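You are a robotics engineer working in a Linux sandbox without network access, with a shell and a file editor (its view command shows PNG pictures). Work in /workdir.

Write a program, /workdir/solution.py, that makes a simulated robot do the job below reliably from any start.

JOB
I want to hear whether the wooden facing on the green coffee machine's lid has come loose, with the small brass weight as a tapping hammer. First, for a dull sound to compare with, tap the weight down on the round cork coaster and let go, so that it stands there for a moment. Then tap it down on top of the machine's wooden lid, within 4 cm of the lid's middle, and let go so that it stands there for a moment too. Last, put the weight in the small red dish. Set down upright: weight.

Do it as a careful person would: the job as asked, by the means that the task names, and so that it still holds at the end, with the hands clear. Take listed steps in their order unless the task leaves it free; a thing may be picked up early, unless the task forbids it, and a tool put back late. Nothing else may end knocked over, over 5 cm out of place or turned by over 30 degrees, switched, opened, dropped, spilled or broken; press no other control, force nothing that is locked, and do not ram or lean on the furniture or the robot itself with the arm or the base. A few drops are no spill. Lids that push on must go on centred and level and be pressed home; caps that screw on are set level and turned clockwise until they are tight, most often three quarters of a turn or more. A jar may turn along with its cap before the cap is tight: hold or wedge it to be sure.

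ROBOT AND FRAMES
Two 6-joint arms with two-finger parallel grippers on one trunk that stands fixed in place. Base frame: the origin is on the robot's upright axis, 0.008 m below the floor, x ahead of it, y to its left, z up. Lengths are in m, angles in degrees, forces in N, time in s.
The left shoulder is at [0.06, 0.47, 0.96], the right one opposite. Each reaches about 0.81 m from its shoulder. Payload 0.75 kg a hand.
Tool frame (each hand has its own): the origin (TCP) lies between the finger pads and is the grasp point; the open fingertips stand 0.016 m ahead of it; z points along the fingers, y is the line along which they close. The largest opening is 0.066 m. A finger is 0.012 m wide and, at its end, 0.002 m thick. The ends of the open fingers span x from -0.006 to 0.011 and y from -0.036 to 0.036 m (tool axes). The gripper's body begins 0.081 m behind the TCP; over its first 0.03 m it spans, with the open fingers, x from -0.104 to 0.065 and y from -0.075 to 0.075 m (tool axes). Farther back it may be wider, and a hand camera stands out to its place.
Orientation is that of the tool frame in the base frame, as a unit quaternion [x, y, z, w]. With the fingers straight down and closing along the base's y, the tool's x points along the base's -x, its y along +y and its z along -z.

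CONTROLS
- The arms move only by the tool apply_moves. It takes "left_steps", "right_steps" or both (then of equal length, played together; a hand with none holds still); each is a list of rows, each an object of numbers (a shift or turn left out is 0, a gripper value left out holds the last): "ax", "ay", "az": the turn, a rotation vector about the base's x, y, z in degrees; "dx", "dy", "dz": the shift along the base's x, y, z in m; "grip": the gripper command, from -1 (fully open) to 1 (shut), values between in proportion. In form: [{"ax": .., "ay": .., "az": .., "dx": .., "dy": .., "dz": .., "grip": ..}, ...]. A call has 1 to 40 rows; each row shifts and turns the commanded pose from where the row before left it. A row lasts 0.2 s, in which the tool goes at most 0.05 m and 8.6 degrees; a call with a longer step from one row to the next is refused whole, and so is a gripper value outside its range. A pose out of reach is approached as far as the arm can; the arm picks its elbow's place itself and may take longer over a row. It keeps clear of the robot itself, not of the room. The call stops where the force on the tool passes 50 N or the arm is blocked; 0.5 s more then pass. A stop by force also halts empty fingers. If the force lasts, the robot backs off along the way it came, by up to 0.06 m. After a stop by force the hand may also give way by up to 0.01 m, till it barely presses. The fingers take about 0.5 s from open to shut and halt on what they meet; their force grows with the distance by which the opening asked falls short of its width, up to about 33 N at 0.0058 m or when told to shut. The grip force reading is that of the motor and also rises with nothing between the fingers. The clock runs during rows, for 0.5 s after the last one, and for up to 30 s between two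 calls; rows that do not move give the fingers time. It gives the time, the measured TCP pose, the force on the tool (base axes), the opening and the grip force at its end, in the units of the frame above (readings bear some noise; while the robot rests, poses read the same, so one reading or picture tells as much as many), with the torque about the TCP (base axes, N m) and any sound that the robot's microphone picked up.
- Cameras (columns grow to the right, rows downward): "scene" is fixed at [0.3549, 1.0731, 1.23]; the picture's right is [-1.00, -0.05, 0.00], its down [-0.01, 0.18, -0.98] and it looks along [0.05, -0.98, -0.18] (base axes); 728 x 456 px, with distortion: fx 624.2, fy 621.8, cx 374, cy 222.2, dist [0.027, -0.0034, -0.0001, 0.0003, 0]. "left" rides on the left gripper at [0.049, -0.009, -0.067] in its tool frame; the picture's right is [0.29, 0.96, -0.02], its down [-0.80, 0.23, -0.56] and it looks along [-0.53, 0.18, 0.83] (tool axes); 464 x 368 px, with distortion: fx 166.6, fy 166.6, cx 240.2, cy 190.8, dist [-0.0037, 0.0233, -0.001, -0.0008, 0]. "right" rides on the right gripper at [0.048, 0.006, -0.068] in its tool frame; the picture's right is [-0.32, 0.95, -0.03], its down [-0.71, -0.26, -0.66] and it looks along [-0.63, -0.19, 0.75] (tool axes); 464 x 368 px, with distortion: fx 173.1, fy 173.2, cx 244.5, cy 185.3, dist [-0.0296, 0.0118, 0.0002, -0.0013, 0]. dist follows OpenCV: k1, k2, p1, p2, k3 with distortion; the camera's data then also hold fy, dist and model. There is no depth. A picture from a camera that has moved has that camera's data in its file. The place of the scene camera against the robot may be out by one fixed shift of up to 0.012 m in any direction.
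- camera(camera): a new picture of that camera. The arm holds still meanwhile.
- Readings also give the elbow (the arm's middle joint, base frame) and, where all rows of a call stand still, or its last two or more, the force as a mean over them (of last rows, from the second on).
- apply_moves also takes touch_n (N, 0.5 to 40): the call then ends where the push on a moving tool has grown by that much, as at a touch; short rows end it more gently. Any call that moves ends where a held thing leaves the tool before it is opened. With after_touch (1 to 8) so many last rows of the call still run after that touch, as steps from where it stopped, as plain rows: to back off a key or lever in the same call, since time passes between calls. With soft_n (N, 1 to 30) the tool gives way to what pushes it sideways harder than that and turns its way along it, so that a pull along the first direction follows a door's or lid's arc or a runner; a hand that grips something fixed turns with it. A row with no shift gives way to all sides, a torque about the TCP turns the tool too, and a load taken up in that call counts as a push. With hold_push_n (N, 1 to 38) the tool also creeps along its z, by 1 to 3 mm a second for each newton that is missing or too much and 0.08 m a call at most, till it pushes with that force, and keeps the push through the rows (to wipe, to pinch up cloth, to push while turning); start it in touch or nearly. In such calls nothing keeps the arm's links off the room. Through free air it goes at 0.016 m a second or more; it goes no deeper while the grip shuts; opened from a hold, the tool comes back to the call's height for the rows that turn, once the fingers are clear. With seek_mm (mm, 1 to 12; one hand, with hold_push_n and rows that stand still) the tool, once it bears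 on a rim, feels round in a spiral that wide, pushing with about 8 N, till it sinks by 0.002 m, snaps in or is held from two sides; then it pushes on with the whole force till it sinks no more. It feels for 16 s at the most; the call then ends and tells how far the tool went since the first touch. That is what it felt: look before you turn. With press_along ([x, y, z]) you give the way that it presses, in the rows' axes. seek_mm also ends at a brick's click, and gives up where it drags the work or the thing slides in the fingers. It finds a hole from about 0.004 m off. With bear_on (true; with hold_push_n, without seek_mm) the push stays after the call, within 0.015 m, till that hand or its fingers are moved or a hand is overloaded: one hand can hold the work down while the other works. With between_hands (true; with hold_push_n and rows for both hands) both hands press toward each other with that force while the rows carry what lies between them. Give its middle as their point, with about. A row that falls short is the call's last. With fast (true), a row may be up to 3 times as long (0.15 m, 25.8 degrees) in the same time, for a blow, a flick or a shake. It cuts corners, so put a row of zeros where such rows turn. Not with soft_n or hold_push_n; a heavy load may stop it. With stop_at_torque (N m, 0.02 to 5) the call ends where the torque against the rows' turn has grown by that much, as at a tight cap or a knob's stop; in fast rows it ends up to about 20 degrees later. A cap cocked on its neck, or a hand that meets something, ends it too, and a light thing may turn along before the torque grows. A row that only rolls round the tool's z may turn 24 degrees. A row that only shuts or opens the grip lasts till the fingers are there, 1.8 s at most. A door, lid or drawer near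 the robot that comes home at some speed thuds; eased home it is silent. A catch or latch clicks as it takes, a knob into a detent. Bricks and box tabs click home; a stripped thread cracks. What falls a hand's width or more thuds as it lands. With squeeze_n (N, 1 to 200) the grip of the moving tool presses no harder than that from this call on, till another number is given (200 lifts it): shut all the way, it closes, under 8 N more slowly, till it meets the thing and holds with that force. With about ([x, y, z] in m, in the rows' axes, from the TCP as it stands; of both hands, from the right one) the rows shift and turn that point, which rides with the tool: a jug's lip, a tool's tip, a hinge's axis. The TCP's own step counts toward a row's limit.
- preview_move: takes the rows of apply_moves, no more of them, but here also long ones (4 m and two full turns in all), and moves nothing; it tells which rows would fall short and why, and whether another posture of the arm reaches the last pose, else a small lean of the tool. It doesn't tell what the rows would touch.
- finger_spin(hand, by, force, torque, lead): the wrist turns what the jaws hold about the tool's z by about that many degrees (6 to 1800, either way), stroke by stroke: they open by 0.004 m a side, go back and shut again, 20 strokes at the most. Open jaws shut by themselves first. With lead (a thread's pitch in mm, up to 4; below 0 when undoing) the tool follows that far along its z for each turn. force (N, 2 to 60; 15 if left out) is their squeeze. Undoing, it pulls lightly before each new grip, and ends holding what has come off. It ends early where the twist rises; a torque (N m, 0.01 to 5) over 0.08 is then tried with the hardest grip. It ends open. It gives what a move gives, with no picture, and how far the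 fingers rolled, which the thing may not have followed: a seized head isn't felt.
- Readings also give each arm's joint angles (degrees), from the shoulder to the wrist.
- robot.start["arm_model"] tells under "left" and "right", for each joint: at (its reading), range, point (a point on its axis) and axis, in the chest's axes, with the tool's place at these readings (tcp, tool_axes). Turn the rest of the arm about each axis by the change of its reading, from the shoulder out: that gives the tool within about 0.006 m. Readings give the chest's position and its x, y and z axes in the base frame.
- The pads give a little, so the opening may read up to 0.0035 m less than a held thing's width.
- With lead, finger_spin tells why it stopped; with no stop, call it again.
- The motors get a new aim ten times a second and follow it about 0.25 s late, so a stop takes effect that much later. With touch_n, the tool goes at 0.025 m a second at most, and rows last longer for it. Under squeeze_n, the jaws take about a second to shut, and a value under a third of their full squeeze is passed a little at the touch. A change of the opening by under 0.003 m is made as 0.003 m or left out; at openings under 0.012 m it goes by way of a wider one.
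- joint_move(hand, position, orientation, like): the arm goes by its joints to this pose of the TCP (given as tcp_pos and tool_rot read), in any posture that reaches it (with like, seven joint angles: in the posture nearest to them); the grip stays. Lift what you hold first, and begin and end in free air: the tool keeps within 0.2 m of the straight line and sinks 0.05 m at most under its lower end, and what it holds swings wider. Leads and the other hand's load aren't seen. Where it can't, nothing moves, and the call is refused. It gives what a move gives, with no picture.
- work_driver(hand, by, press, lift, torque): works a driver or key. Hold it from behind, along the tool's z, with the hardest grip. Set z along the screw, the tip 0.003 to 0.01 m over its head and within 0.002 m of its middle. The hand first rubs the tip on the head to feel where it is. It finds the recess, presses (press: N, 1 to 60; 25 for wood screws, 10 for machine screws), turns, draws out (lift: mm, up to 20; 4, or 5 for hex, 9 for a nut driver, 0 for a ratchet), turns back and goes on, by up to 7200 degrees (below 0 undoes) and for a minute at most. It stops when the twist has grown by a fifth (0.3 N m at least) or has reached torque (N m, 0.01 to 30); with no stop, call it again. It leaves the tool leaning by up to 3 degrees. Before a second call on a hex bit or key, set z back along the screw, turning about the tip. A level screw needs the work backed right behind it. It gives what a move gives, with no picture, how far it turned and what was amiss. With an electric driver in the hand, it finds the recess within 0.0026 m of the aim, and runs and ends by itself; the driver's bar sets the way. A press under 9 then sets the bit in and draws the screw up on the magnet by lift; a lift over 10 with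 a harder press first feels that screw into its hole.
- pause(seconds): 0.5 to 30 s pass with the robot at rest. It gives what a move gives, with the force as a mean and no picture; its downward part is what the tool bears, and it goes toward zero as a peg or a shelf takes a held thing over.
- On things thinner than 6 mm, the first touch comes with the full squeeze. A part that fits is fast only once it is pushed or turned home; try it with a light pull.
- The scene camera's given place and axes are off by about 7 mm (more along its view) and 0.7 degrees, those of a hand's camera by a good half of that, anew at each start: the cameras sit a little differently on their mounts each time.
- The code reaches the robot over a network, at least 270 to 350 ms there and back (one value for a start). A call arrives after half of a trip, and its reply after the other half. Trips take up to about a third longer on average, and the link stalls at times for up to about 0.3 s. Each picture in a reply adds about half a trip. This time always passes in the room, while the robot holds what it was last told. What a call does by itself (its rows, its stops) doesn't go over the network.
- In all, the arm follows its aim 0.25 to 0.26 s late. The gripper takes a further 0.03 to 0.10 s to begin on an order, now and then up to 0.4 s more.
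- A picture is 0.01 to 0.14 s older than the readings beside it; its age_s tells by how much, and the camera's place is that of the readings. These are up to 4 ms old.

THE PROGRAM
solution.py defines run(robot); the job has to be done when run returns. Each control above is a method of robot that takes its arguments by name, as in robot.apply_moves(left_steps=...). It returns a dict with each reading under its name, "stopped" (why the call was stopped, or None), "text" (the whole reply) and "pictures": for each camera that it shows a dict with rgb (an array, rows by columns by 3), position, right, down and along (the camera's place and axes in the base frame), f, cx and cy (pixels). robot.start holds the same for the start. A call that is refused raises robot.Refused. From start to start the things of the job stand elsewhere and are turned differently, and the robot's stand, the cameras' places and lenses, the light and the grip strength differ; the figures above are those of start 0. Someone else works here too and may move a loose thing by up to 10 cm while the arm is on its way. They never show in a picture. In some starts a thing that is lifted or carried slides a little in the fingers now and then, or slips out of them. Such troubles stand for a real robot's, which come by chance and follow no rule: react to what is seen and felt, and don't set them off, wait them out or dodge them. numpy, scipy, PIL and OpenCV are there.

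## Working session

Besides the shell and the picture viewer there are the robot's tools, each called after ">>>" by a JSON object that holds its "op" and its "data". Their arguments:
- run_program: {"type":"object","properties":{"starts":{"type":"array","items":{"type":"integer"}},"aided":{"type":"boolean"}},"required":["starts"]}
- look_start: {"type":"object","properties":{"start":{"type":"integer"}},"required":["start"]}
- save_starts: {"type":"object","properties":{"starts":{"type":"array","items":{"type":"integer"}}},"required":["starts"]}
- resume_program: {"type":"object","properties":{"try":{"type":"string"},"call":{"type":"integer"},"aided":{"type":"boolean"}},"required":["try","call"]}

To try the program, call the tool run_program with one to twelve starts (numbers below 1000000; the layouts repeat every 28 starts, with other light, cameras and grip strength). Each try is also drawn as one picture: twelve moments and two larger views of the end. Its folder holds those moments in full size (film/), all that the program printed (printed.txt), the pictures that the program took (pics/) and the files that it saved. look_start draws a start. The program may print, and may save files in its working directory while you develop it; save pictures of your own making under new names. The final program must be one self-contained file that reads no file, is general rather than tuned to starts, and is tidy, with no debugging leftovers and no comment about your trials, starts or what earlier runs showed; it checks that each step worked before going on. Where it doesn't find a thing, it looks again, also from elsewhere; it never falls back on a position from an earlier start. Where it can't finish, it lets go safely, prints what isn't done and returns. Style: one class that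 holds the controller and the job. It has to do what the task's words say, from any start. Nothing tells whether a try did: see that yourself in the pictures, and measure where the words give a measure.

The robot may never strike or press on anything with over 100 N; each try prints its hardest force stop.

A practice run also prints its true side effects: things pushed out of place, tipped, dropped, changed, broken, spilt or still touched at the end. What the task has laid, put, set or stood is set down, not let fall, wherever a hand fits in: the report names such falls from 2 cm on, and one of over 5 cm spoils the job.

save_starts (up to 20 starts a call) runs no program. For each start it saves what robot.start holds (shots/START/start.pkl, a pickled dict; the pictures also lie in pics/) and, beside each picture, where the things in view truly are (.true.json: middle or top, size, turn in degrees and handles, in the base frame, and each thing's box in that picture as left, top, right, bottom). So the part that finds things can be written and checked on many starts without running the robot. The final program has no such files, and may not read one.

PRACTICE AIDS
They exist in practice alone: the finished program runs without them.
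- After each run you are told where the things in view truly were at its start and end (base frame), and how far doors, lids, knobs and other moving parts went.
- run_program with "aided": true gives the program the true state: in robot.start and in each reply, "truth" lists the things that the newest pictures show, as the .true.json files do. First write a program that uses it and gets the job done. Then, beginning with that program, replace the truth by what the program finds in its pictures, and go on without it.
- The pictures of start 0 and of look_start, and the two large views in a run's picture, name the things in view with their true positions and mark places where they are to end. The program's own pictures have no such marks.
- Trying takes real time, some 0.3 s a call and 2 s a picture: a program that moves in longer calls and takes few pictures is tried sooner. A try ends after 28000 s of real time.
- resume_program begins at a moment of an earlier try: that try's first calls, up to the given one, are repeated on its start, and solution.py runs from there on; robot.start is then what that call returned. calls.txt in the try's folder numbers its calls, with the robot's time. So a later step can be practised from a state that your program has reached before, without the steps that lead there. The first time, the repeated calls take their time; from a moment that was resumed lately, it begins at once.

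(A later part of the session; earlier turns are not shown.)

```bash
cd /workdir && wc -l src.py devtail.py && cat src.py
```

```text
  811 src.py
   48 devtail.py
  859 total
"""Tap the brass weight on the coaster and on the coffee machine's lid, then put it in the dish.

The readings of the arms and cameras are some degrees off, so one Kalman filter estimates their
errors together with the places of the things, from outlines in the pictures.  The lid can only be
reached with a leaning hand and the dish only with a steep one; where no single grip serves both
ends of a move, the weight is stood on the bare counter and taken anew.
"""
from types import SimpleNamespace

import cv2
import numpy as np
from scipy.ndimage import map_coordinates
from scipy.spatial.transform import Rotation

DEG = np.pi / 180
UP = np.array([0.0, 0.0, 1.0])
HANDS = ("left", "right")
THINGS = ("coaster", "dish", "lid", "weight")


def turn(vector):
    return Rotation.from_rotvec(vector).as_matrix()


def turn_between(first, second):
    return Rotation.from_matrix(second @ first.T).as_rotvec()


def unit(vectors):
    return vectors / (np.linalg.norm(vectors, axis=-1, keepdims=True) + 1e-12)


def grid(*axes):
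    return np.stack(np.meshgrid(*axes, indexing="ij"), -1).reshape(-1, len(axes)).astype(float)


def rings(radius, *heights, count=32):
    angle, z = grid(np.arange(count) * 2 * np.pi / count, heights).T
    return np.c_[radius * np.cos(angle), radius * np.sin(angle), z]


def ramp(value, low, high):
    return np.clip((value - low) / (high - low), 0, 1)


def sample(image, pixels, outside=0.0):
    """The image's values at pixels given as (column, row)."""
    if image.ndim == 3:
        return np.stack([sample(image[..., c], pixels, outside) for c in range(3)], -1)
    return map_coordinates(image, [pixels[..., 1], pixels[..., 0]], order=1, cval=outside)


def tints(colour):
    """Log ratios red/green and green/blue of white-balanced colours; shade leaves them alone."""
    logs = np.log(colour + 0.03)
    return logs[..., 0] - logs[..., 1], logs[..., 1] - logs[..., 2]


def box_distance(points, low, high):
    beyond = np.maximum(np.subtract(low, points), np.subtract(points, high))
    return np.linalg.norm(np.maximum(beyond, 0), axis=-1) + np.minimum(beyond.max(-1), 0)


# Things at their nominal size, as convex parts over a point of the surface that they stand on.
# The lid's x points to the machine's front; of the dish, the edge of its red inside is seen.
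SHAPES = {
    "weight": [rings(0.0113, 0.0005, 0.0195), rings(0.0055, 0.025, 0.030)],
    "coaster": [rings(0.0394, 0.0005, 0.0055)],
    "dish": [rings(0.0345, 0.031)],
    "lid": [np.vstack([rings(0.030, 0.228, 0.233) + [0.030, 0, 0],
                       grid([-0.067], [-0.030, 0.030], [0.228, 0.233])]),
            grid([0.055, 0.078], [-0.0135, 0.0135], [0.228, 0.232])],
}
SEATS = {"coaster": (0, 0, 0.0055), "dish": (0, 0, 0.006), "lid": (0.010, 0, 0.233), "counter": (0, 0, 0)}
SEAT_RADIUS = {"coaster": 0.022, "dish": 0.016, "lid": 0.020, "counter": 0.05}
MACHINE = [((-0.215, -0.042, 0.140), (0.078, 0.042, 0.233)),
           ((-0.215, -0.048, 0.000), (-0.015, 0.048, 0.227)),
           ((-0.215, -0.048, 0.000), (0.088, 0.048, 0.022))]
ROBOT_STAND = ((-1.0, -1.0, 0.0), (0.18, 1.0, 0.833))
COUNTER_HEIGHT = 0.80  # a loose first guess; the cameras measure it

# The hand, in tool axes.
JOINTS = [0, 1, 3, 4, 5, 6]
OPEN = 0.066
PINCH = np.array([0.003, 0.0, 0.008])
PINCH_HEIGHT = 0.0135
TIPS = np.array([0.004, 0.0, 0.016])
FINGER = np.vstack([grid([-0.001, 0.009], [0, 0.002], [0.0165]), grid([-0.016, 0.036], [0, 0.028], [-0.042])])
HAND = np.vstack([grid([-0.018, 0.036], [-0.06, -0.035, 0.035, 0.06], [-0.045]),
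                  grid([-0.02, 0.03], [-0.075, -0.04, 0, 0.04, 0.075], [-0.06, -0.095]),
                  grid([0.068], [-0.025, 0, 0.025], [-0.075]), grid([0.052], [-0.025, 0, 0.025], [-0.062]),
                  grid([-0.104, -0.06], [-0.025, 0.025], [-0.095, -0.14]),
                  grid([-0.03, 0.03], [-0.03, 0.03], [-0.15, -0.2])])
OPEN_TIPS = np.vstack([grid([0.004], [-0.036, 0.036], [0.016]), grid([-0.006, 0.016], [-0.046, 0.046], [-0.012])])
WRIST = 0.2
REACH = 0.602
PLAY = np.array([0.12, 0.85, 0.25, 0.0, 0.18, 0.0]) * DEG  # how far a joint's aim leads before it yields
PARKED = np.array([0, -19, 90, 0, 109, 0]) * DEG


class Unfinished(Exception):
    """The job can't go on."""


class TapTest:
    def __init__(self, robot):
        self.robot = robot
        self.reply = robot.start
        self.arms = {hand: self.make_arm(hand) for hand in HANDS}
        self.white = {}
        self.bare_views = []
        self.start_filter()

    # ------------------------------------------------------------------ the filter

    def start_filter(self):
        """A thing is (x, y, z, yaw, scale); a camera's error is a shift and a turn."""
        spreads = {"scene": [0.010] * 3 + [0.7 * DEG] * 3, "slack": [0.001] * 6, "edge": [1.0]}
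        for hand in HANDS:
            spreads[hand] = [0.0007] * 3 + [0.45 * DEG] * 3
            spreads[hand + " joints"] = np.array([1.0, 1.0, 1.0, 3.0, 2.5, 3.0]) * DEG
            spreads[hand + " sag"] = np.array([0.01, 1.0, 1.5, 0.01, 6.0, 0.01]) * DEG
        for name in THINGS + ("counter",):
            spreads[name] = [0.3, 0.3, 0.0003, 1.0, 0.012]
        ends = np.cumsum([len(spread) for spread in spreads.values()])
        self.at = {name: np.arange(end - len(spreads[name]), end) for name, end in zip(spreads, ends)}
        self.state = np.zeros(ends[-1])
        self.cov = np.diag(np.concatenate(list(spreads.values())) ** 2)
        for slot, mean, spread in ((2, COUNTER_HEIGHT, 0.04), (4, 1.02, 0.04)):
            shared = [self.at[name][slot] for name in THINGS + ("counter",)]
            self.state[shared] = mean
            self.cov[np.ix_(shared, shared)] += spread ** 2
        self.known = set()

    def forget(self, index, mean, spread):
        self.state[index] = mean
        self.cov[index, :] = self.cov[:, index] = 0
        self.cov[index, index] = np.square(spread)

    def stand_weight(self, place, support, spread):
        """Tell the filter that the weight stands about here, at the height of that support."""
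        index = self.at["weight"]
        self.forget(index[:2], place[:2], spread)
        link = np.eye(len(self.state))
        link[index[2]] = 0
        link[index[2], self.at[support][[2, 4]]] = 1, SEATS[support][2]
        self.state, self.cov = link @ self.state, link @ self.cov @ link.T
        self.cov[index[2], index[2]] += 0.001 ** 2

    def fuse(self, misfit, index, guess):
        """Robust iterated Kalman update; gives state, covariance, surprise and the misfit left."""
        state = guess.copy()
        for width in (20.0, 3.0, 1.5, 1.5):
            error = misfit(state)
            slope = np.zeros((len(error), len(state)))
            for i in index:
                nudged = state.copy()
                nudged[i] += 1e-5
                slope[:, i] = (misfit(nudged) - error) / 1e-5
            noise = np.diag(1.2 ** 2 * (1 + (error / width) ** 2))
            inverse = np.linalg.inv(slope @ self.cov @ slope.T + noise)
            pull = slope.T @ inverse @ (slope @ (state - self.state) - error)
            state = self.state + self.cov @ pull
        cov = self.cov - self.cov @ slope.T @ inverse @ slope @ self.cov
        return state, (cov + cov.T) / 2, pull @ self.cov @ pull, misfit(state)

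    def thing(self, name):
        return self.state[self.at[name]]

    @staticmethod
    def placed(poses, points):
        """Points of a thing's shape in the base frame, for one pose or many."""
        poses, points = np.asarray(poses)[..., None, :], np.atleast_2d(points)
        cos, sin = np.cos(poses[..., 3]), np.sin(poses[..., 3])
        x, y, z = points.T
        return poses[..., :3] + poses[..., 4:] * np.stack([cos * x - sin * y, sin * x + cos * y, z + 0 * cos], -1)

    def seat(self, name):
        return self.placed(self.thing(name), SEATS[name])[0]

    # ------------------------------------------------------------------ kinematics

    def make_arm(self, hand):
        model, chest = self.reply["arm_model"][hand], np.array(self.reply["chest position"])
        return SimpleNamespace(
            at=np.array(model["at"])[JOINTS] * DEG, points=np.array(model["point"])[JOINTS] + chest,
            axes=unit(np.array(model["axis"])[JOINTS]), tcp=np.array(model["tcp"]) + chest,
            tool=Rotation.from_matrix(np.transpose(model["tool_axes"])).as_matrix(),
            aim=None, play=np.zeros(6), held=None, parked=False)

    def forward(self, hand, joints):
        """The TCP, the tool's axes and the Jacobian at these joint angles."""
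        arm = self.arms[hand]
        frame, origin, axes, points = np.eye(3), np.zeros(3), [], []
        for axis, point, step in zip(arm.axes, arm.points, turn(arm.axes * (joints - arm.at)[:, None])):
            axes.append(frame @ axis)
            points.append(frame @ point + origin)
            origin = origin + frame @ (point - step @ point)
            frame = frame @ step
        tcp = frame @ arm.tcp + origin
        return tcp, frame @ arm.tool, np.c_[np.cross(axes, tcp - points), axes].T

    def true_forward(self, hand, joints, state=None):
        """As forward, with the joints' estimated offsets and sag."""
        state = self.state if state is None else state
        lever = -self.forward(hand, joints)[2][2]
        return self.forward(hand, joints + state[self.at[hand + " joints"]] + lever * state[self.at[hand + " sag"]])

    def joints(self, hand):
        """The joint readings, refined by the finer reading of the TCP."""
        joints = np.array(self.reply[hand + "_joint angles"])[JOINTS] * DEG
        tcp, _, jacobian = self.forward(hand, joints)
        shift = jacobian[:3]
        return joints + shift.T @ np.linalg.solve(shift @ shift.T + 1e-3 * np.eye(3), self.reply[hand + "_tcp_pos"] - tcp)

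    def tool_point(self, hand, point):
        tcp, axes, _ = self.true_forward(hand, self.joints(hand))
        return tcp + axes @ point

    def leaning(self, hand, place, lean):
        """Tool axes with the fingers leaning from straight down away from the shoulder."""
        out = place - self.arms[hand].points[1]
        return turn(UP * np.arctan2(out[1], out[0])) @ turn([0, np.pi - lean, 0])

    def solve(self, hand, place, lean, point=PINCH):
        """Joint readings at which this point of the tool truly is at that place, the jaws level."""
        arm, axes = self.arms[hand], self.leaning(hand, place, lean)
        out = place - arm.points[1]
        joints = np.array([np.arctan2(out[1], out[0]) * arm.axes[0, 2], 0.2, 1.6, self.joints(hand)[3], 1.3 - lean, 0])
        free, weights = [0, 1, 2, 4, 5], np.array([1, 1, 1, 0.1, 0.1, 0.02])
        for _ in range(30):
            tcp, now, jacobian = self.true_forward(hand, joints)
            jacobian[:3] += np.cross(jacobian[3:].T, now @ point).T
            error = np.r_[place - tcp - now @ point, turn_between(now, axes)] * weights
            slope = jacobian[:, free] * weights[:, None]
            step = np.linalg.solve(slope.T @ slope + 1e-6 * np.eye(len(free)), slope.T @ error)
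            joints[free] += step * min(1, 0.3 / (np.abs(step).max() + 1e-12))
            joints[2] = max(joints[2], 19 * DEG)
            if np.abs(step).max() < 1e-5:
                break
        return joints

    # ------------------------------------------------------------------ motion

    def take_aim(self, hand):
        """Make the commanded pose known by commanding the present one."""
        arm, joints = self.arms[hand], self.joints(hand)
        tcp, axes, _ = self.forward(hand, joints)
        self.reply = self.robot.joint_move(hand=hand, position=tcp.tolist(), like=np.insert(joints / DEG, 2, 0).tolist(),
                                           orientation=Rotation.from_matrix(axes).as_quat().tolist())
        arm.aim, arm.play = joints, np.zeros(6)

    def send(self, hand, rows):
        """Run rows; False where the arm was stopped or fell short."""
        for first in range(0, len(rows), 40):
            self.reply = self.robot.apply_moves(**{hand + "_steps": rows[first:first + 40]})
            if self.reply["stopped"] or "out of reach" in self.reply["text"]:
                return False
        return True

    def drive(self, hand, joints, pace=0.03):
        """Move straight in joint space, leading each joint by its friction."""
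        arm = self.arms[hand]
        if arm.aim is None:
            self.take_aim(hand)
        start = self.joints(hand)
        change = joints - start
        lead = np.where(np.abs(change) > 0.06 * DEG, np.sign(change) * PLAY, arm.play)
        first = arm.aim + lead - arm.play
        last = first + change
        last[2], last[3], last[5] = max(last[2], 15 * DEG), 0, joints[5]
        sketch = [self.forward(hand, q) for q in np.linspace(first, last, 9)]
        length = 8 * max(max(np.linalg.norm(b[0] - a[0]) / pace, np.linalg.norm(turn_between(a[1], b[1])) / (7 * DEG))
                         for a, b in zip(sketch, sketch[1:]))
        speeds = np.r_[0.5, np.ones(int(length)), 0.5] if length > 0.3 else np.ones(1)
        shares = np.r_[0, np.cumsum(speeds) / speeds.sum()]
        poses = [self.forward(hand, q) for q in [arm.aim, *(first + shares[:, None] * (last - first)), last]]
        rows = [dict(zip(("dx", "dy", "dz", "ax", "ay", "az"), np.r_[b[0] - a[0], turn_between(a[1], b[1]) / DEG].tolist()))
                for a, b in zip(poses, poses[1:])]
        arm.parked = False
        if not self.send(hand, rows):
            self.send(hand, [{"dz": 0.015}] * 3)
            arm.aim = None
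            return False
        arm.aim, arm.play = last, np.clip(lead + joints - self.joints(hand), -PLAY, PLAY)
        return True

    def set_jaws(self, hand, opening, **options):
        rows = [{"grip": float(1 - 2 * opening / OPEN)}] + [{"dx": 0.0}] * 3
        self.reply = self.robot.apply_moves(**{hand + "_steps": rows}, **options)
        return self.reply[hand + "_width"]

    def clearance(self, points):
        """How far these points keep from the counter, the robot's stand, the machine and the dish."""
        gaps = [points[..., 2] - self.thing("counter")[2], box_distance(points, *ROBOT_STAND)]
        if "lid" in self.known:
            pose = self.thing("lid")
            local = (points - pose[:3]) @ turn(UP * pose[3]) / pose[4]
            gaps += [box_distance(local, *box) for box in MACHINE]
        if "dish" in self.known:
            local = points - self.thing("dish")[:3]
            local = np.stack([np.linalg.norm(local[..., :2], axis=-1), local[..., 2]], -1)
            gaps.append(box_distance(local, (-1, -1), (0.042, 0.034)))
        return np.min(gaps)

    def travel(self, hand, goal):
        """Go to these joint angles: up first, down last, and drawn in where something is in the way."""
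        shoulder, start = self.arms[hand].points[1], self.joints(hand)
        ends = [self.true_forward(hand, joints)[:2] for joints in (start, goal)]
< truncated lines 314-517 >
...           here, there = (self.project(view, self.placed(pose, p), camera) for p in (points, ahead))
            for row in zip(points, here, unit(there - here)[:, ::-1] * [1, -1]):
                if all(cv2.pointPolygonTest(drawn[j][orders[j]], row[1].tolist(), True) < -2
                       for j in range(len(drawn)) if j != k):
                    found.append(row)
        return [np.array(column) for column in zip(*found)]

    def edges(self, view, free, name, pose, state, reach):
        """Where the thing's colour ends along each normal of its outline, up to reach metres off."""
        points, pixels, normals = self.outline(view, name, pose, state)
        depth = (self.placed(pose, points) - view.position) @ view.axes[:, 2]
        span = np.clip(reach * view.focal[0] / np.maximum(depth, 0.03), 3.5, 16)
        track = pixels[:, None] + (span[:, None] * np.linspace(-1, 1, 41))[..., None] * normals[:, None]
        colours = sample(view.colour, track)
        mix = {"weight": (-0.5, 1), "coaster": (1, 1), "dish": (1, 0), "lid": (1.5, 0.3)}[name]

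        def tint(colour):
            return np.stack(tints(colour), -1) @ mix

        inner, outer = np.median(colours[:, :10], 1), np.median(colours[:, -10:], 1)
        contrast = tint(inner) - tint(outer)
        excess = np.clip((tint(colours) - tint((inner + outer) / 2)[:, None]) / np.maximum(contrast, 0.05)[:, None], -0.3, 0.3)
        last = np.cumsum(excess, 1).argmax(1)
        good = (contrast > 0.15) & (last > 4) & (last < 35) & (sample(free, track).min(1) > 0.99)
        rows = np.flatnonzero(good)
        return points[rows], (track[rows, last[rows]] + track[rows, last[rows] + 1]) / 2, normals[rows]

    def sight(self, view, name):
        """Look for one thing in a picture and fuse its outline; True where it was seen."""
        free = view.free.copy()
        if name != "weight" and "weight" in self.known:
            self.blot(free, self.project(view, self.placed(self.thing("weight"), np.vstack(SHAPES["weight"]))), 2)
        pose = self.search(view, free, name)
        if pose is None:
            return False
        own = [view.camera] + ([view.camera + " joints", view.camera + " sag", "slack"] if view.camera in HANDS else [])
        index = np.concatenate([self.at[key] for key in own + [name, "edge"]])
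        self.forget(self.at["edge"], 0, 0.5)
        before = self.state.copy(), self.cov.copy()
        for moved in ((False, True) if name in self.known else (True,)):
            if moved:
                self.forget(self.at[name][[0, 1, 3]], pose[[0, 1, 3]], [0.1, 0.1, 0.3])
            state = self.state.copy()
            state[self.at[name]] = pose
            for reach in (0.008, 0.004):
                points, pixels, normals = self.edges(view, free, name, state[self.at[name]], state, reach)
                if len(points) < 12:
                    break

                def misfit(x):
                    drawn = self.project(view, self.placed(x[self.at[name]], points), self.camera_pose(view, x))
                    return ((drawn - pixels) * normals).sum(1) + x[self.at["edge"]]

                state, cov, surprise, left = self.fuse(misfit, index, state)
            else:
                self.note("fit", name, view, pixels, moved, surprise, left, state)
                if surprise < 20 and np.median(np.abs(left)) < 1.0:
                    self.state, self.cov = state, cov
                    self.known.add(name)
                    return True
        self.state, self.cov = before
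        return False

    def study(self, view, names=THINGS):
        """Fuse all that a picture shows; gives the names of the things seen."""
        self.forget(self.at["slack"], 0, [0.0005] * 3 + [0.15 * DEG] * 3)
        if view.camera in HANDS:
            index = self.at[view.camera + " joints"]
            self.cov[index, index] += (0.04 * DEG) ** 2
        self.prepare(view)
        self.note("view", view)
        carrying = any(arm.held is not None for arm in self.arms.values())
        skipped = {"weight": carrying, "lid": view.camera not in HANDS}
        seen = {name for name in names if not skipped.get(name) and self.sight(view, name)}
        self.note("studied", view, seen)
        return seen

    def look(self, camera):
        return self.study(self.snap(camera))

    def overlook(self, hand, place, lean):
        """Take a picture from this place (y counts toward the hand's own side)."""
        self.give_room(hand)
        side = np.sign(self.arms[hand].points[1, 1])
        self.travel(hand, self.solve(hand, np.multiply(place, [1, side, 1]), lean * DEG))
        self.reply = self.robot.pause(seconds=0.5)
        return self.snap(hand)

    def survey(self):
        """Calibrate both hand cameras and find all four things."""
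        self.study(self.snap("scene"))
        for hand in HANDS[::-1]:
            views = [self.overlook(hand, place, lean) for place, lean in (((0.27, 0.16, 1.16), 5), ((0.38, 0.12, 1.19), 22))]
            self.calibrate(hand, views)
            for view in views:
                self.study(view)
            self.bare_views += views
        for name in THINGS:
            if name not in self.known:
                self.find(name)

    def find(self, name):
        """Look for a thing anew, from several places."""
        self.known.discard(name)
        for place, lean in (((0.30, 0.12, 1.12), 10), ((0.40, 0.20, 1.17), 15), ((0.26, 0.02, 1.05), 25)):
            for hand in sorted(HANDS, key=lambda h: self.arms[h].parked):
                if name in self.study(self.overlook(hand, place, lean)):
                    return
        raise Unfinished(f"the {name} is not to be seen")

    # ------------------------------------------------------------------ planning

    def slant(self, hand, place, lean):
        """The way in to a place, for each metre of height."""
        return UP - np.tan(lean / 2) * unit((place - self.arms[hand].points[1]) * [1, 1, 0])

    def awkwardness(self, hand, foot, lean):
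        """What speaks against holding the weight there at this lean: stretch and tight room."""
        axes = self.leaning(hand, foot, lean)
        tcp = foot + PINCH_HEIGHT * UP - axes @ PINCH
        stretch = np.linalg.norm(tcp - WRIST * axes[:, 2] - self.arms[hand].points[1])
        way = np.array([0, 0.04, 0.08])[:, None, None] * self.slant(hand, foot, lean)
        room = self.clearance(tcp + HAND @ axes.T + way)
        if stretch > REACH or room < 0.003:
            return np.inf
        return (max(0, stretch - 0.585) / 0.008) ** 2 + (max(0, 0.03 - room) / 0.008) ** 2 + ((lean / DEG - 22) / 20) ** 2

    def best_grip(self, source, target, steep):
        """The cost, hand and lean that serve both ends of a move best."""
        options = [(self.awkwardness(hand, source, lean) + self.awkwardness(hand, target, lean)
                    + 0.3 * self.arms[hand].parked, hand, lean)
                   for hand in HANDS for lean in np.arange(8, 25 if steep else 57, 2) * DEG]
        return min(options)

    def is_bare(self, place):
        points, bare = place + np.vstack([rings(r, 0, count=12) for r in (0.015, 0.035, 0.055)]), False
        for view in self.bare_views:
            pixels = self.project(view, points)
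            colours = sample(view.colour, pixels)
            bare = bare | ((np.hypot(*tints(colours)) < 0.15) & (colours.min(-1) > 0.5) & (sample(view.free, pixels) > 0.99))
        return np.mean(bare) > 0.97

    def plan(self, target):
        """Where the weight goes next (the target, or first the counter), by which hand and lean."""
        source, seat = self.thing("weight")[:3], self.seat(target)
        in_dish = self.stands_on("dish", 0.04)
        cost, hand, lean = self.best_grip(source, seat, in_dish or target == "dish")
        if cost > 12:
            spots = [spot for spot in grid(np.arange(0.28, 0.47, 0.03), np.arange(-0.15, 0.16, 0.03), [self.thing("counter")[2]])
                     if min(np.linalg.norm((spot - self.thing(name)[:3])[:2]) for name in ("coaster", "dish")) > 0.085
                     and self.is_bare(spot)]
            for spot in spots:
                first, second = self.best_grip(source, spot, in_dish), self.best_grip(spot, seat, target == "dish")
                if first[0] + second[0] + 6 < cost:
                    cost, (_, hand, lean) = first[0] + second[0] + 6, first
                    self.forget(self.at["counter"][:2], spot[:2], 0.001)
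                    goal = "counter"
        if not np.isfinite(cost):
            raise Unfinished(f"no hand can take the weight to the {target}")
        return locals().get("goal", target), hand, lean

    # ------------------------------------------------------------------ the job

    def stands_on(self, name, radius):
        offset = self.thing("weight")[:3] - self.seat(name)
        return np.linalg.norm(offset[:2]) < radius and abs(offset[2]) < 0.02

    def holds(self, hand):
        return self.reply[hand + "_width"] > 0.006

    def approach(self, hand, name, where, lean, point, heights):
        """Come down over a thing, looking at each height; False where it is lost or has been moved."""
        for step, height in enumerate(heights):
            place = where()
            joints = self.solve(hand, place + height * self.slant(hand, place, lean), lean, point)
            if not (self.drive(hand, joints, 0.015) if step else self.travel(hand, joints)):
                return False
            if self.arms[hand].held is not None and not self.holds(hand):
                return False
            seen = self.look(hand)
            if name != "counter" and name not in seen and name not in self.look(hand):
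                if name == "weight" or step < 2:
                    self.known.discard(name)
                    return False
            if np.linalg.norm((where() - place)[:2]) > 0.02:
                return False
        return True

    def withdraw(self, hand, lean, height=0.07):
        place = self.tool_point(hand, PINCH)
        return self.drive(hand, self.solve(hand, place + height * self.slant(hand, place, lean), lean), 0.015)

    def pick(self, hand, lean):
        """Take the standing weight by its body and lift it."""
        def where():
            return self.thing("weight")[:3] + PINCH_HEIGHT * UP

        if not self.approach(hand, "weight", where, lean, PINCH, (0.085, 0.05, 0.03, 0.012)):
            self.withdraw(hand, lean, 0.04)
            return False
        for height in (0.004, 0.0005, 0, 0, 0):
            self.drive(hand, self.solve(hand, where() + height * UP, lean))
            self.note("pinch", hand, where() - self.tool_point(hand, PINCH))
            if np.all(np.abs(where() - self.tool_point(hand, PINCH)) < [0.0015, 0.0015, 0.0012]):
                break
        if "weight" not in self.look(hand) or np.linalg.norm(where() - self.tool_point(hand, PINCH)) > 0.006:
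            self.withdraw(hand, lean)
            return False
        if 0.017 < self.set_jaws(hand, 0, squeeze_n=200) < 0.028:
            tcp, axes, _ = self.true_forward(hand, self.joints(hand))
            up = unit(axes[2] * [1, 0, 1])
            middle = axes.T @ (where() - tcp) * [1, 0, 1]
            self.arms[hand].held = SimpleNamespace(foot=middle - PINCH_HEIGHT * up, lean=np.arctan2(-up[0], -up[2]),
                                                   axes=np.c_[np.cross([0, 1, 0], up), [0, 1, 0], up])
            self.known.discard("weight")
            self.withdraw(hand, lean)
            return True
        self.set_jaws(hand, OPEN)
        self.withdraw(hand, lean)
        return False

    def touch_down(self, hand, name):
        """Lower the weight in small steps till it comes no lower, then take the push off."""
        arm, seat = self.arms[hand], self.seat(name)
        heights, leads = [], []
        for _ in range(30):
            heights.append(self.tool_point(hand, arm.held.foot)[2] - seat[2])
            leads.append(arm.aim - self.joints(hand))
            self.note("down", hand, self.tool_point(hand, arm.held.foot) - seat)
            count = 3 if heights[-1] < 0.005 else 6
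            if len(heights) > count and heights[-1 - count] - heights[-1] < 0.002:
                excess = leads[-1] - leads[-1 - count]
                play, arm.play = arm.play, -np.sign(excess) * PLAY
                self.drive(hand, self.joints(hand) - excess)
                arm.play = play
                return True
            if heights[-1] < -0.015 or not self.holds(hand):
                break
            height = heights[-1] - 0.003
            place = seat + height * UP + max(height - 0.006, 0) * (self.slant(hand, seat, arm.held.lean) - UP)
            if not self.drive(hand, self.solve(hand, place, arm.held.lean, arm.held.foot)):
                break
        return False

    def set_down(self, hand, name):
        """Stand the held weight on a thing, let go and see that it stays there."""
        arm = self.arms[hand]
        held = arm.held
        for _ in range(4):
            if not self.holds(hand):
                break
            if (self.approach(hand, name, lambda: self.seat(name), held.lean, held.foot, (0.085, 0.05, 0.022))
                    and self.touch_down(hand, name)):
                self.stand_weight(self.tool_point(hand, held.foot), name, 0.004)
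                self.known.add("weight")
                self.set_jaws(hand, 0.036)
                arm.held = None
                self.withdraw(hand, held.lean, 0.05)
                self.set_jaws(hand, OPEN)
                self.reply = self.robot.pause(seconds=1.5)
                return "weight" in self.look(hand) and self.stands_on(name, SEAT_RADIUS[name])
            self.withdraw(hand, held.lean, 0.04)
        else:
            raise Unfinished(f"the weight can't be set down on the {name}")
        arm.held = None
        self.set_jaws(hand, OPEN)
        self.stand_weight(self.tool_point(hand, held.foot), "counter", 0.1)
        return False

    def bring(self, target):
        for _ in range(8):
            for name in (target, "weight"):
                if name not in self.known:
                    self.find(name)
            goal, hand, lean = self.plan(target)
            self.note("plan", goal, hand, lean)
            self.give_room(hand)
            if self.pick(hand, lean) and self.set_down(hand, goal) and goal == target:
                return
        raise Unfinished(f"the weight did not get to the {target}")

    def run(self):
        steps = ["coaster", "lid", "dish"]
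        try:
            self.survey()
            while steps:
                self.bring(steps[0])
                print(f"The weight stood on the {steps.pop(0)}.")
        except Unfinished as trouble:
            print(f"Not done: {', '.join(steps)} ({trouble}).")
        for hand in HANDS:
            self.park(hand)

    def note(self, *facts):
        pass


def run(robot):
    TapTest(robot).run()
```

```bash
cd /workdir && cat devtail.py show.py mont.py; ls; ls runs
```

```text
# ======================= development wrapper =======================
import pickle, traceback
np.set_printoptions(precision=1, suppress=True, linewidth=200)
TRUE = {"weight": "hundred gram weight", "coaster": "cork coaster", "dish": "garlic dish", "lid": "capsule lid"}
class Tap:
    def __init__(s, robot):
        s.r = robot; s.start = robot.start; s.Refused = robot.Refused; s.log = [("start", {}, robot.start)]; s.truth = {}; s.eat(robot.start)
    def eat(s, r):
        s.truth.update({t["name"]: t for t in r.get("truth", [])})
    def __getattr__(s, name):
        def call(**k):
            r = getattr(s.r, name)(**k); s.log.append((name, k, r)); s.eat(r)
            ex = [l for l in r["text"].split("\n") if not l.startswith(("left_", "right_", "time_s", "chest", "taken", "left joints allow", "right joints allow"))]
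            if ex: OUT.append(f"#{len(s.log)-1} {name} t={r.get('time_s')} !! {ex}")
            return r
        return call
OUT = []
class Dev(TapTest):
    drawn = []
    def say(s, *a): OUT.append(f"#{len(s.robot.log)-1} " + " ".join(str(x) for x in a))
    def err(s, name):
        t = s.robot.truth.get(TRUE[name]); p = s.thing(name)
        if not t: return (p[:3] * 1e3).round(0)
        return (p[:3] + [0, 0, .229 * p[4]] - t["centre"] if name == "lid" else p[:3] - np.r_[t["centre"][:2], t["foot_top_z"][0]]) * 1e3
    def note(s, what, *f):
        w = s.robot.truth.get(TRUE["weight"]); wt = w and (w["centre"], w["foot_top_z"][0], w["tilt"]) or ""
        if what == "view":
            s.im = cv2.resize(np.uint8(np.clip(f[0].rgb[..., ::-1] * (0.75 + 0.25 * f[0].free[..., None]), 0, 255)), None, fx=2, fy=2); s.line = []
        elif what == "search": s.line.append(f"{f[0][0]}:{f[1]:.2f}")
        elif what == "fit":
            name, view, pixels, moved, surprise, left, state = f
            s.line.append(f"({'M' if moved else ''}n{len(left)} s{surprise:.0f} r{np.median(np.abs(left)):.1f} e{state[s.at['edge']][0]:.1f})")
            for p in pixels: cv2.circle(s.im, tuple(int(v) for v in p * 2 + 1), 1, (255, 0, 255) if name == "weight" else (255, 255, 0), -1)
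        elif what == "studied":
            s.say(f[0].camera, " ".join(s.line), "|", " ".join(f"{n[0]}{s.err(n)}" for n in sorted(f[1])))
            cv2.putText(s.im, f"#{len(s.robot.log)-1} {f[0].camera} {sorted(f[1])}", (5, 25), 0, .9, (0, 255, 255), 2)
            s.drawn.append((len(s.robot.log) - 1, s.im))
        elif what in ("down", "pinch"): s.say(what, f[1] * 1e3, "F", s.reply[f[0] + "_wrist_force"], s.reply[f[0] + "_width"], wt)
        elif what == "plan": s.say("PLAN", f[0], f[1], np.array(f[2:]) / DEG, s.seat(f[0]) * 1e3, "t", s.reply["time_s"], "k %.3f" % s.thing("weight")[4], wt)
        else: s.say(what, *f, wt)
def run(robot):
    tap = Tap(robot); OUT.clear(); Dev.drawn = []
    try: Dev(tap).run()
    except Exception: OUT.append(traceback.format_exc()); print(OUT[-1][-600:])
    if hasattr(robot, "replay"): return
    open("notes.txt", "w").write("\n".join(OUT) + "\n"); pickle.dump(tap.log, open("log.pkl", "wb"))
    pickle.dump([(k, cv2.imencode(".jpg", im)[1]) for k, im in Dev.drawn], open("drawn.pkl", "wb"))
import sys,pickle,cv2,glob
from mont import mont
D=pickle.load(open(glob.glob(f'runs/{sys.argv[1]}/drawn.pkl')[0],'rb'));cols=int(sys.argv[2]);sc=float(sys.argv[3]);ks=[int(a) for a in sys.argv[4:]]
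mont([cv2.imdecode(j,1) for k,j in D if not ks or k in ks],'tmp/a.png',cols,sc)
import sys,cv2,numpy as np
def mont(files,out,cols=3,scale=1.0,labels=None):
    ims=[cv2.imread(f) if isinstance(f,str) else f for f in files]
    ims=[cv2.resize(i,None,fx=scale,fy=scale,interpolation=cv2.INTER_AREA if scale<1 else cv2.INTER_CUBIC) for i in ims]
    h=max(i.shape[0] for i in ims);w=max(i.shape[1] for i in ims)
    rows=(len(ims)+cols-1)//cols
    M=np.zeros((rows*h,cols*w,3),np.uint8)
    for k,i in enumerate(ims):
        i=i.copy()
        if labels is not None: cv2.putText(i,str(labels[k]),(3,14),0,0.5,(0,255,255),1)
        M[k//cols*h:k//cols*h+i.shape[0],k%cols*w:k%cols*w+i.shape[1]]=i
    cv2.imwrite(out,M)
if __name__=='__main__':
    out=sys.argv[1];cols=int(sys.argv[2]);sc=float(sys.argv[3]);fs=sys.argv[4:]
    mont(fs,out,cols,sc,[f[-30:] for f in fs])
camerr.py
devtail.py
errfit.py
exp_base.py
fing.py
kin.py
lidshape.py
logs.py
mont.py
pics
reach.py
runs
shots
show.py
solution.py
src.py
start0
tab.py
tmp
vis0.py
003_start0
004_start12
004_start22
004_start4
004_start7
005_start16
```

```bash
cd /workdir && sed -n 310,520p src.py
```

```text
        top = max(tcp[2] for tcp, _ in ends)
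        body = np.vstack([HAND, OPEN_TIPS])

        def room(joints):
            tcp, axes, _ = self.true_forward(hand, joints)
            return self.clearance(tcp + body @ axes.T)

        routes = []
        for radius, rise in ((1.0, 0.0), (0.55, 0.0), (0.48, 0.02), (0.42, 0.04), (0.34, 0.06)):
            route = [start]
            for tcp, axes in ends:
                out = unit((tcp - shoulder) * [1, 1, 0])
                via = np.r_[(shoulder + out * min(radius, (tcp - shoulder) @ out))[:2], top + rise]
                while np.linalg.norm(via - WRIST * axes[:, 2] - shoulder) > REACH:
                    via -= 0.005 * out
                if np.linalg.norm(via - tcp) > 0.03:
                    route.append(self.solve(hand, via, np.arctan2(axes[:, 2] @ out, -axes[2, 2]), np.zeros(3)))
            route.append(goal)
            least = min(room(q) for a, b in zip(route, route[1:]) for q in np.linspace(a, b, 15))
            routes.append((least, route))
            if least > min(0.04, room(start) - 0.004, room(goal) - 0.004):
                break
        pace = 0.04 if self.arms[hand].held is None else 0.03
        return all(self.drive(hand, joints, pace) for joints in max(routes, key=lambda r: r[0])[1][1:])

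    def park(self, hand):
        arm = self.arms[hand]
        if not arm.parked and np.abs(self.joints(hand) - PARKED).max() > 5 * DEG:
            if not any(self.travel(hand, PARKED) for _ in range(3)):
                raise Unfinished(f"the {hand} arm is held up")
        arm.parked = True

    def give_room(self, hand):
        self.park(HANDS[1 - HANDS.index(hand)])

    # ------------------------------------------------------------------ cameras

    def snap(self, camera):
        return self.make_view(camera, self.robot.camera(camera=camera)["pictures"][camera])

    def make_view(self, camera, picture):
        axes = Rotation.from_matrix(np.c_[picture["right"], picture["down"], picture["along"]]).as_matrix()
        view = SimpleNamespace(
            camera=camera, position=np.array(picture["position"], float), axes=axes,
            focal=np.array([picture["f"], picture.get("fy", picture["f"])]), centre=[picture["cx"], picture["cy"]],
            dist=picture.get("dist", np.zeros(5)), rgb=cv2.GaussianBlur(np.float32(picture["rgb"]), (0, 0), 0.7))
        if camera in HANDS:
            view.joints, view.opening = self.joints(camera), self.reply[camera + "_width"]
            tcp, tool, _ = self.forward(camera, view.joints)
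            view.mount = tool.T @ (view.position - tcp), tool.T @ axes
        return view

    def true_mount(self, view, state):
        error = state[self.at[view.camera]]
        twist = turn(error[3:])
        return TIPS + twist @ (view.mount[0] + error[:3] - TIPS), twist @ view.mount[1]

    def camera_pose(self, view, state):
        if view.camera not in HANDS:
            error = state[self.at[view.camera]]
            return view.position + error[:3], turn(error[3:]) @ view.axes
        tcp, tool, _ = self.true_forward(view.camera, view.joints, state)
        position, axes = self.true_mount(view, state)
        slack = state[self.at["slack"]]
        return tcp + tool @ position + slack[:3], turn(slack[3:]) @ tool @ axes

    def project(self, view, points, pose=None):
        position, axes = pose or self.camera_pose(view, self.state)
        local = (points - position) @ axes
        x, y = np.moveaxis(local[..., :2] / np.maximum(local[..., 2:], 0.003), -1, 0)
        k1, k2, p1, p2, k3 = view.dist
        r2 = np.minimum(x * x + y * y, 4.0)
        gain = 1 + r2 * (k1 + r2 * (k2 + r2 * k3)) + 2 * np.clip(p1 * y + p2 * x, -0.02, 0.02)
        return np.stack([x * gain + p2 * r2, y * gain + p1 * r2], -1) * view.focal + view.centre

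    def calibrate(self, hand, views):
        """Find where the camera sits against the open fingers, from their dark outline."""
        points, along = [], []
        for side in (1, -1):
            back, front = np.array([-0.0013, side * 0.033, 0.0165]), np.array([0.0086, side * 0.033, 0.0165])
            outer = front + [0, side * 0.0018, 0]
            for a, b, count in ((back + [-0.0039, 0, -0.022], back, 10), (back, front, 4),
                                (outer, outer + [0.0048, side * 0.0086, -0.022], 10)):
                points += list(np.linspace(a, b, count + 2)[1:-1])
                along += [side * (b - a)] * count
        points, best = np.array(points), np.zeros(3)
        for step, wide, deep in ((0.001, 10, 20), (0.00025, 5, 8)):
            across = np.arange(-wide, wide + 1) * step
            shifts = best + grid(across, across, np.arange(-deep, deep + 1) * step) @ views[0].mount[1].T
            score = 0
            for view in views:
                tangent = unit(self.project(view, points - best + np.array(along) * 0.01, view.mount)
                               - self.project(view, points - best, view.mount))
                inward, grey = 1.5 * tangent[:, ::-1] * [-1, 1], view.rgb.mean(-1)
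                pixels = self.project(view, points - shifts[:, None], view.mount)
                inner, outer = sample(grey, pixels + inward), sample(grey, pixels - inward)
                score = score + np.clip((outer - inner) / (np.maximum(outer, inner) + 30), -0.1, 0.6).mean(-1)
            best = shifts[np.argmax(score)]
        self.state[self.at[hand][:3]] = best

    def prepare(self, view):
        """Balance the colours on the white counter, and mark what the hand itself hides."""
        floor = grid(np.arange(0.26, 0.56, 0.01), np.arange(-0.2, 0.22, 0.01), [self.thing("counter")[2]])
        view.free = np.ones(view.rgb.shape[:2], np.float32)
        if view.camera in HANDS:
            mount, held = self.true_mount(view, self.state), self.arms[view.camera].held
            for side in (1, -1):
                finger = (FINGER + [0, view.opening / 2, 0]) * [1, side, 1]
                self.blot(view.free, self.project(view, finger, mount), 3)
            if held is not None:
                self.blot(view.free, self.project(view, held.foot + np.vstack(SHAPES["weight"]) @ held.axes.T, mount), 8)
        pixels = self.project(view, floor)
        colours = sample(view.rgb, pixels)[sample(view.free, pixels) > 0.99]
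        colours = colours[(colours.max(1) < 245) & (colours.min(1) > np.maximum(60, 0.6 * colours.max(1)))]
        if view.camera in self.white:
            colours = colours[np.hypot(*tints(colours / self.white[view.camera])) < 0.12]
        if len(colours) > 60:
            self.white[view.camera] = np.median(colours, 0)
        view.colour = view.rgb / np.float32(self.white.get(view.camera, 160))
        view.tints = tints(view.colour)

    @staticmethod
    def blot(mask, pixels, margin):
        hull = cv2.convexHull(np.int32(np.clip(pixels, -5000, 5000).round()))
        cv2.fillConvexPoly(mask, hull, 0)
        cv2.polylines(mask, [hull], True, 0, 2 * margin)

    # ------------------------------------------------------------------ finding things

    @staticmethod
    def likeness(name, red, yellow):
        """How well tints suit a thing, from 0 to 1."""
        crimson = ramp(red - 0.5 * np.maximum(yellow, 0), 0.2, 0.4)
        if name == "dish":
            return crimson
        if name == "weight":
            return ramp(yellow - 0.8 * np.abs(red), 0.05, 0.8)
        if name == "machine":
            return ramp(-red, 0.08, 0.2)
        return ramp(red + yellow, 0.25, 0.5) * ramp(red, 0.04, 0.14) * (1 - crimson)

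    def search(self, view, free, name):
        """The pose at which the thing's colour best fills its shape and ends at its edge."""
        pose = self.thing(name)
        if name in self.known:
            span = np.arange(-0.132, 0.133, 0.004 if name == "lid" else 0.003)
            places = pose[:2] + grid(span, span)
            yaws = pose[3] + np.arange(-8, 9, 4) * DEG
        else:
            places = grid(np.arange(0.16, 0.8, 0.005), np.arange(-0.42, 0.46, 0.005))
            yaws = np.pi + np.arange(-56, 57, 8) * DEG
        poses = np.c_[places, np.tile(pose[2:], (len(places), 1))]
        likeness, height = self.likeness(name, *view.tints), SHAPES[name][0][:, 2].max()
        if name == "weight":
            inner = rings(0.006, 0.005, 0.014, count=6)
        elif name == "lid":
            inner = grid(np.linspace(-0.058, 0.04, 6), [-0.02, 0, 0.02], [height])
            outer = np.vstack([grid(np.linspace(-0.06, 0.04, 6), [-0.044, 0.044], [height]),
                               grid([-0.078, 0.094], [-0.02, 0, 0.02], [height]), grid([0.07], [-0.03, 0.03], [height])])
        else:
            radius = SHAPES[name][0][:, 0].max()
            inner = np.vstack([rings(0.82 * radius, height, count=16), rings(0.4 * radius, height, count=6)])
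            outer = rings(1.25 * radius, height, count=20)

        def mean(image, points):
            pixels = self.project(view, points)
            shown = sample(free, pixels) > 0.99
            return (sample(image, pixels) * shown).sum(-1) / np.maximum(shown.sum(-1), 1), shown.mean(-1)

        poses = poses[mean(likeness, self.placed(poses, inner[::3] * [0.5, 0.5, 1]))[0] > 0.2]
        if not len(poses):
            return None
        if name == "lid":
            poses = np.repeat(poses, len(yaws), 0)
            poses[:, 3] = np.resize(yaws, len(poses))
        if name == "weight":
            middle = self.placed(poses, [0, 0, 0.013])
            sight = unit(middle - view.position)
            across, halo = unit(np.cross(sight, view.axes[:, 1])), rings(0.022, 0, count=14)
            around = middle + halo[:, :1] * across + halo[:, 1:2] * np.cross(sight, across)
        else:
            around = self.placed(poses, outer)
        (filled, shown), (spilt, shown_around) = mean(likeness, self.placed(poses, inner)), mean(likeness, around)
        score = (filled - spilt) * (np.minimum(shown, shown_around) > (0.6 if name == "weight" else 0.45))
        if name in self.known:
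            score -= 0.08 * ramp(np.linalg.norm(poses[:, :2] - pose[:2], axis=1), 0, 0.03)
        elif name == "lid":
            casing = np.vstack([grid([-0.085, -0.12], [-0.02, 0.02], [0.227]), grid([-0.04, 0.04], [0], [0.15, 0.17])])
            score *= ramp(mean(self.likeness("machine", *view.tints), self.placed(poses, casing))[0], 0.1, 0.4)
        self.note("search", name, score.max())
        return poses[score.argmax()] if score.max() > (0.15 if name == "weight" else 0.4) else None

    def outline(self, view, name, pose, state):
        """Points of the thing's shape on its silhouette, their pixels and outward normals."""
        camera = self.camera_pose(view, state)
        drawn = [np.float32(self.project(view, self.placed(pose, part), camera)) for part in SHAPES[name]]
        orders = [cv2.convexHull(pixels, returnPoints=False)[:, 0] for pixels in drawn]
        found = []
        for k, (part, pixels, order) in enumerate(zip(SHAPES[name], drawn, orders)):
            loop = np.r_[order, order[0]]
            run = np.r_[0, np.cumsum(np.linalg.norm(np.diff(pixels[loop], axis=0), axis=1))]
            marks = np.linspace(0, run[-1], 12 if k else 36, endpoint=False)
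            points, ahead = (np.stack([np.interp(marks + d, run, c) for c in part[loop].T], -1) for d in (0, run[-1] / 500))
            here, there = (self.project(view, self.placed(pose, p), camera) for p in (points, ahead))
            for row in zip(points, here, unit(there - here)[:, ::-1] * [1, -1]):
                if all(cv2.pointPolygonTest(drawn[j][orders[j]], row[1].tolist(), True) < -2
                       for j in range(len(drawn)) if j != k):
                    found.append(row)
        return [np.array(column) for column in zip(*found)]

    def edges(self, view, free, name, pose, state, reach):
```

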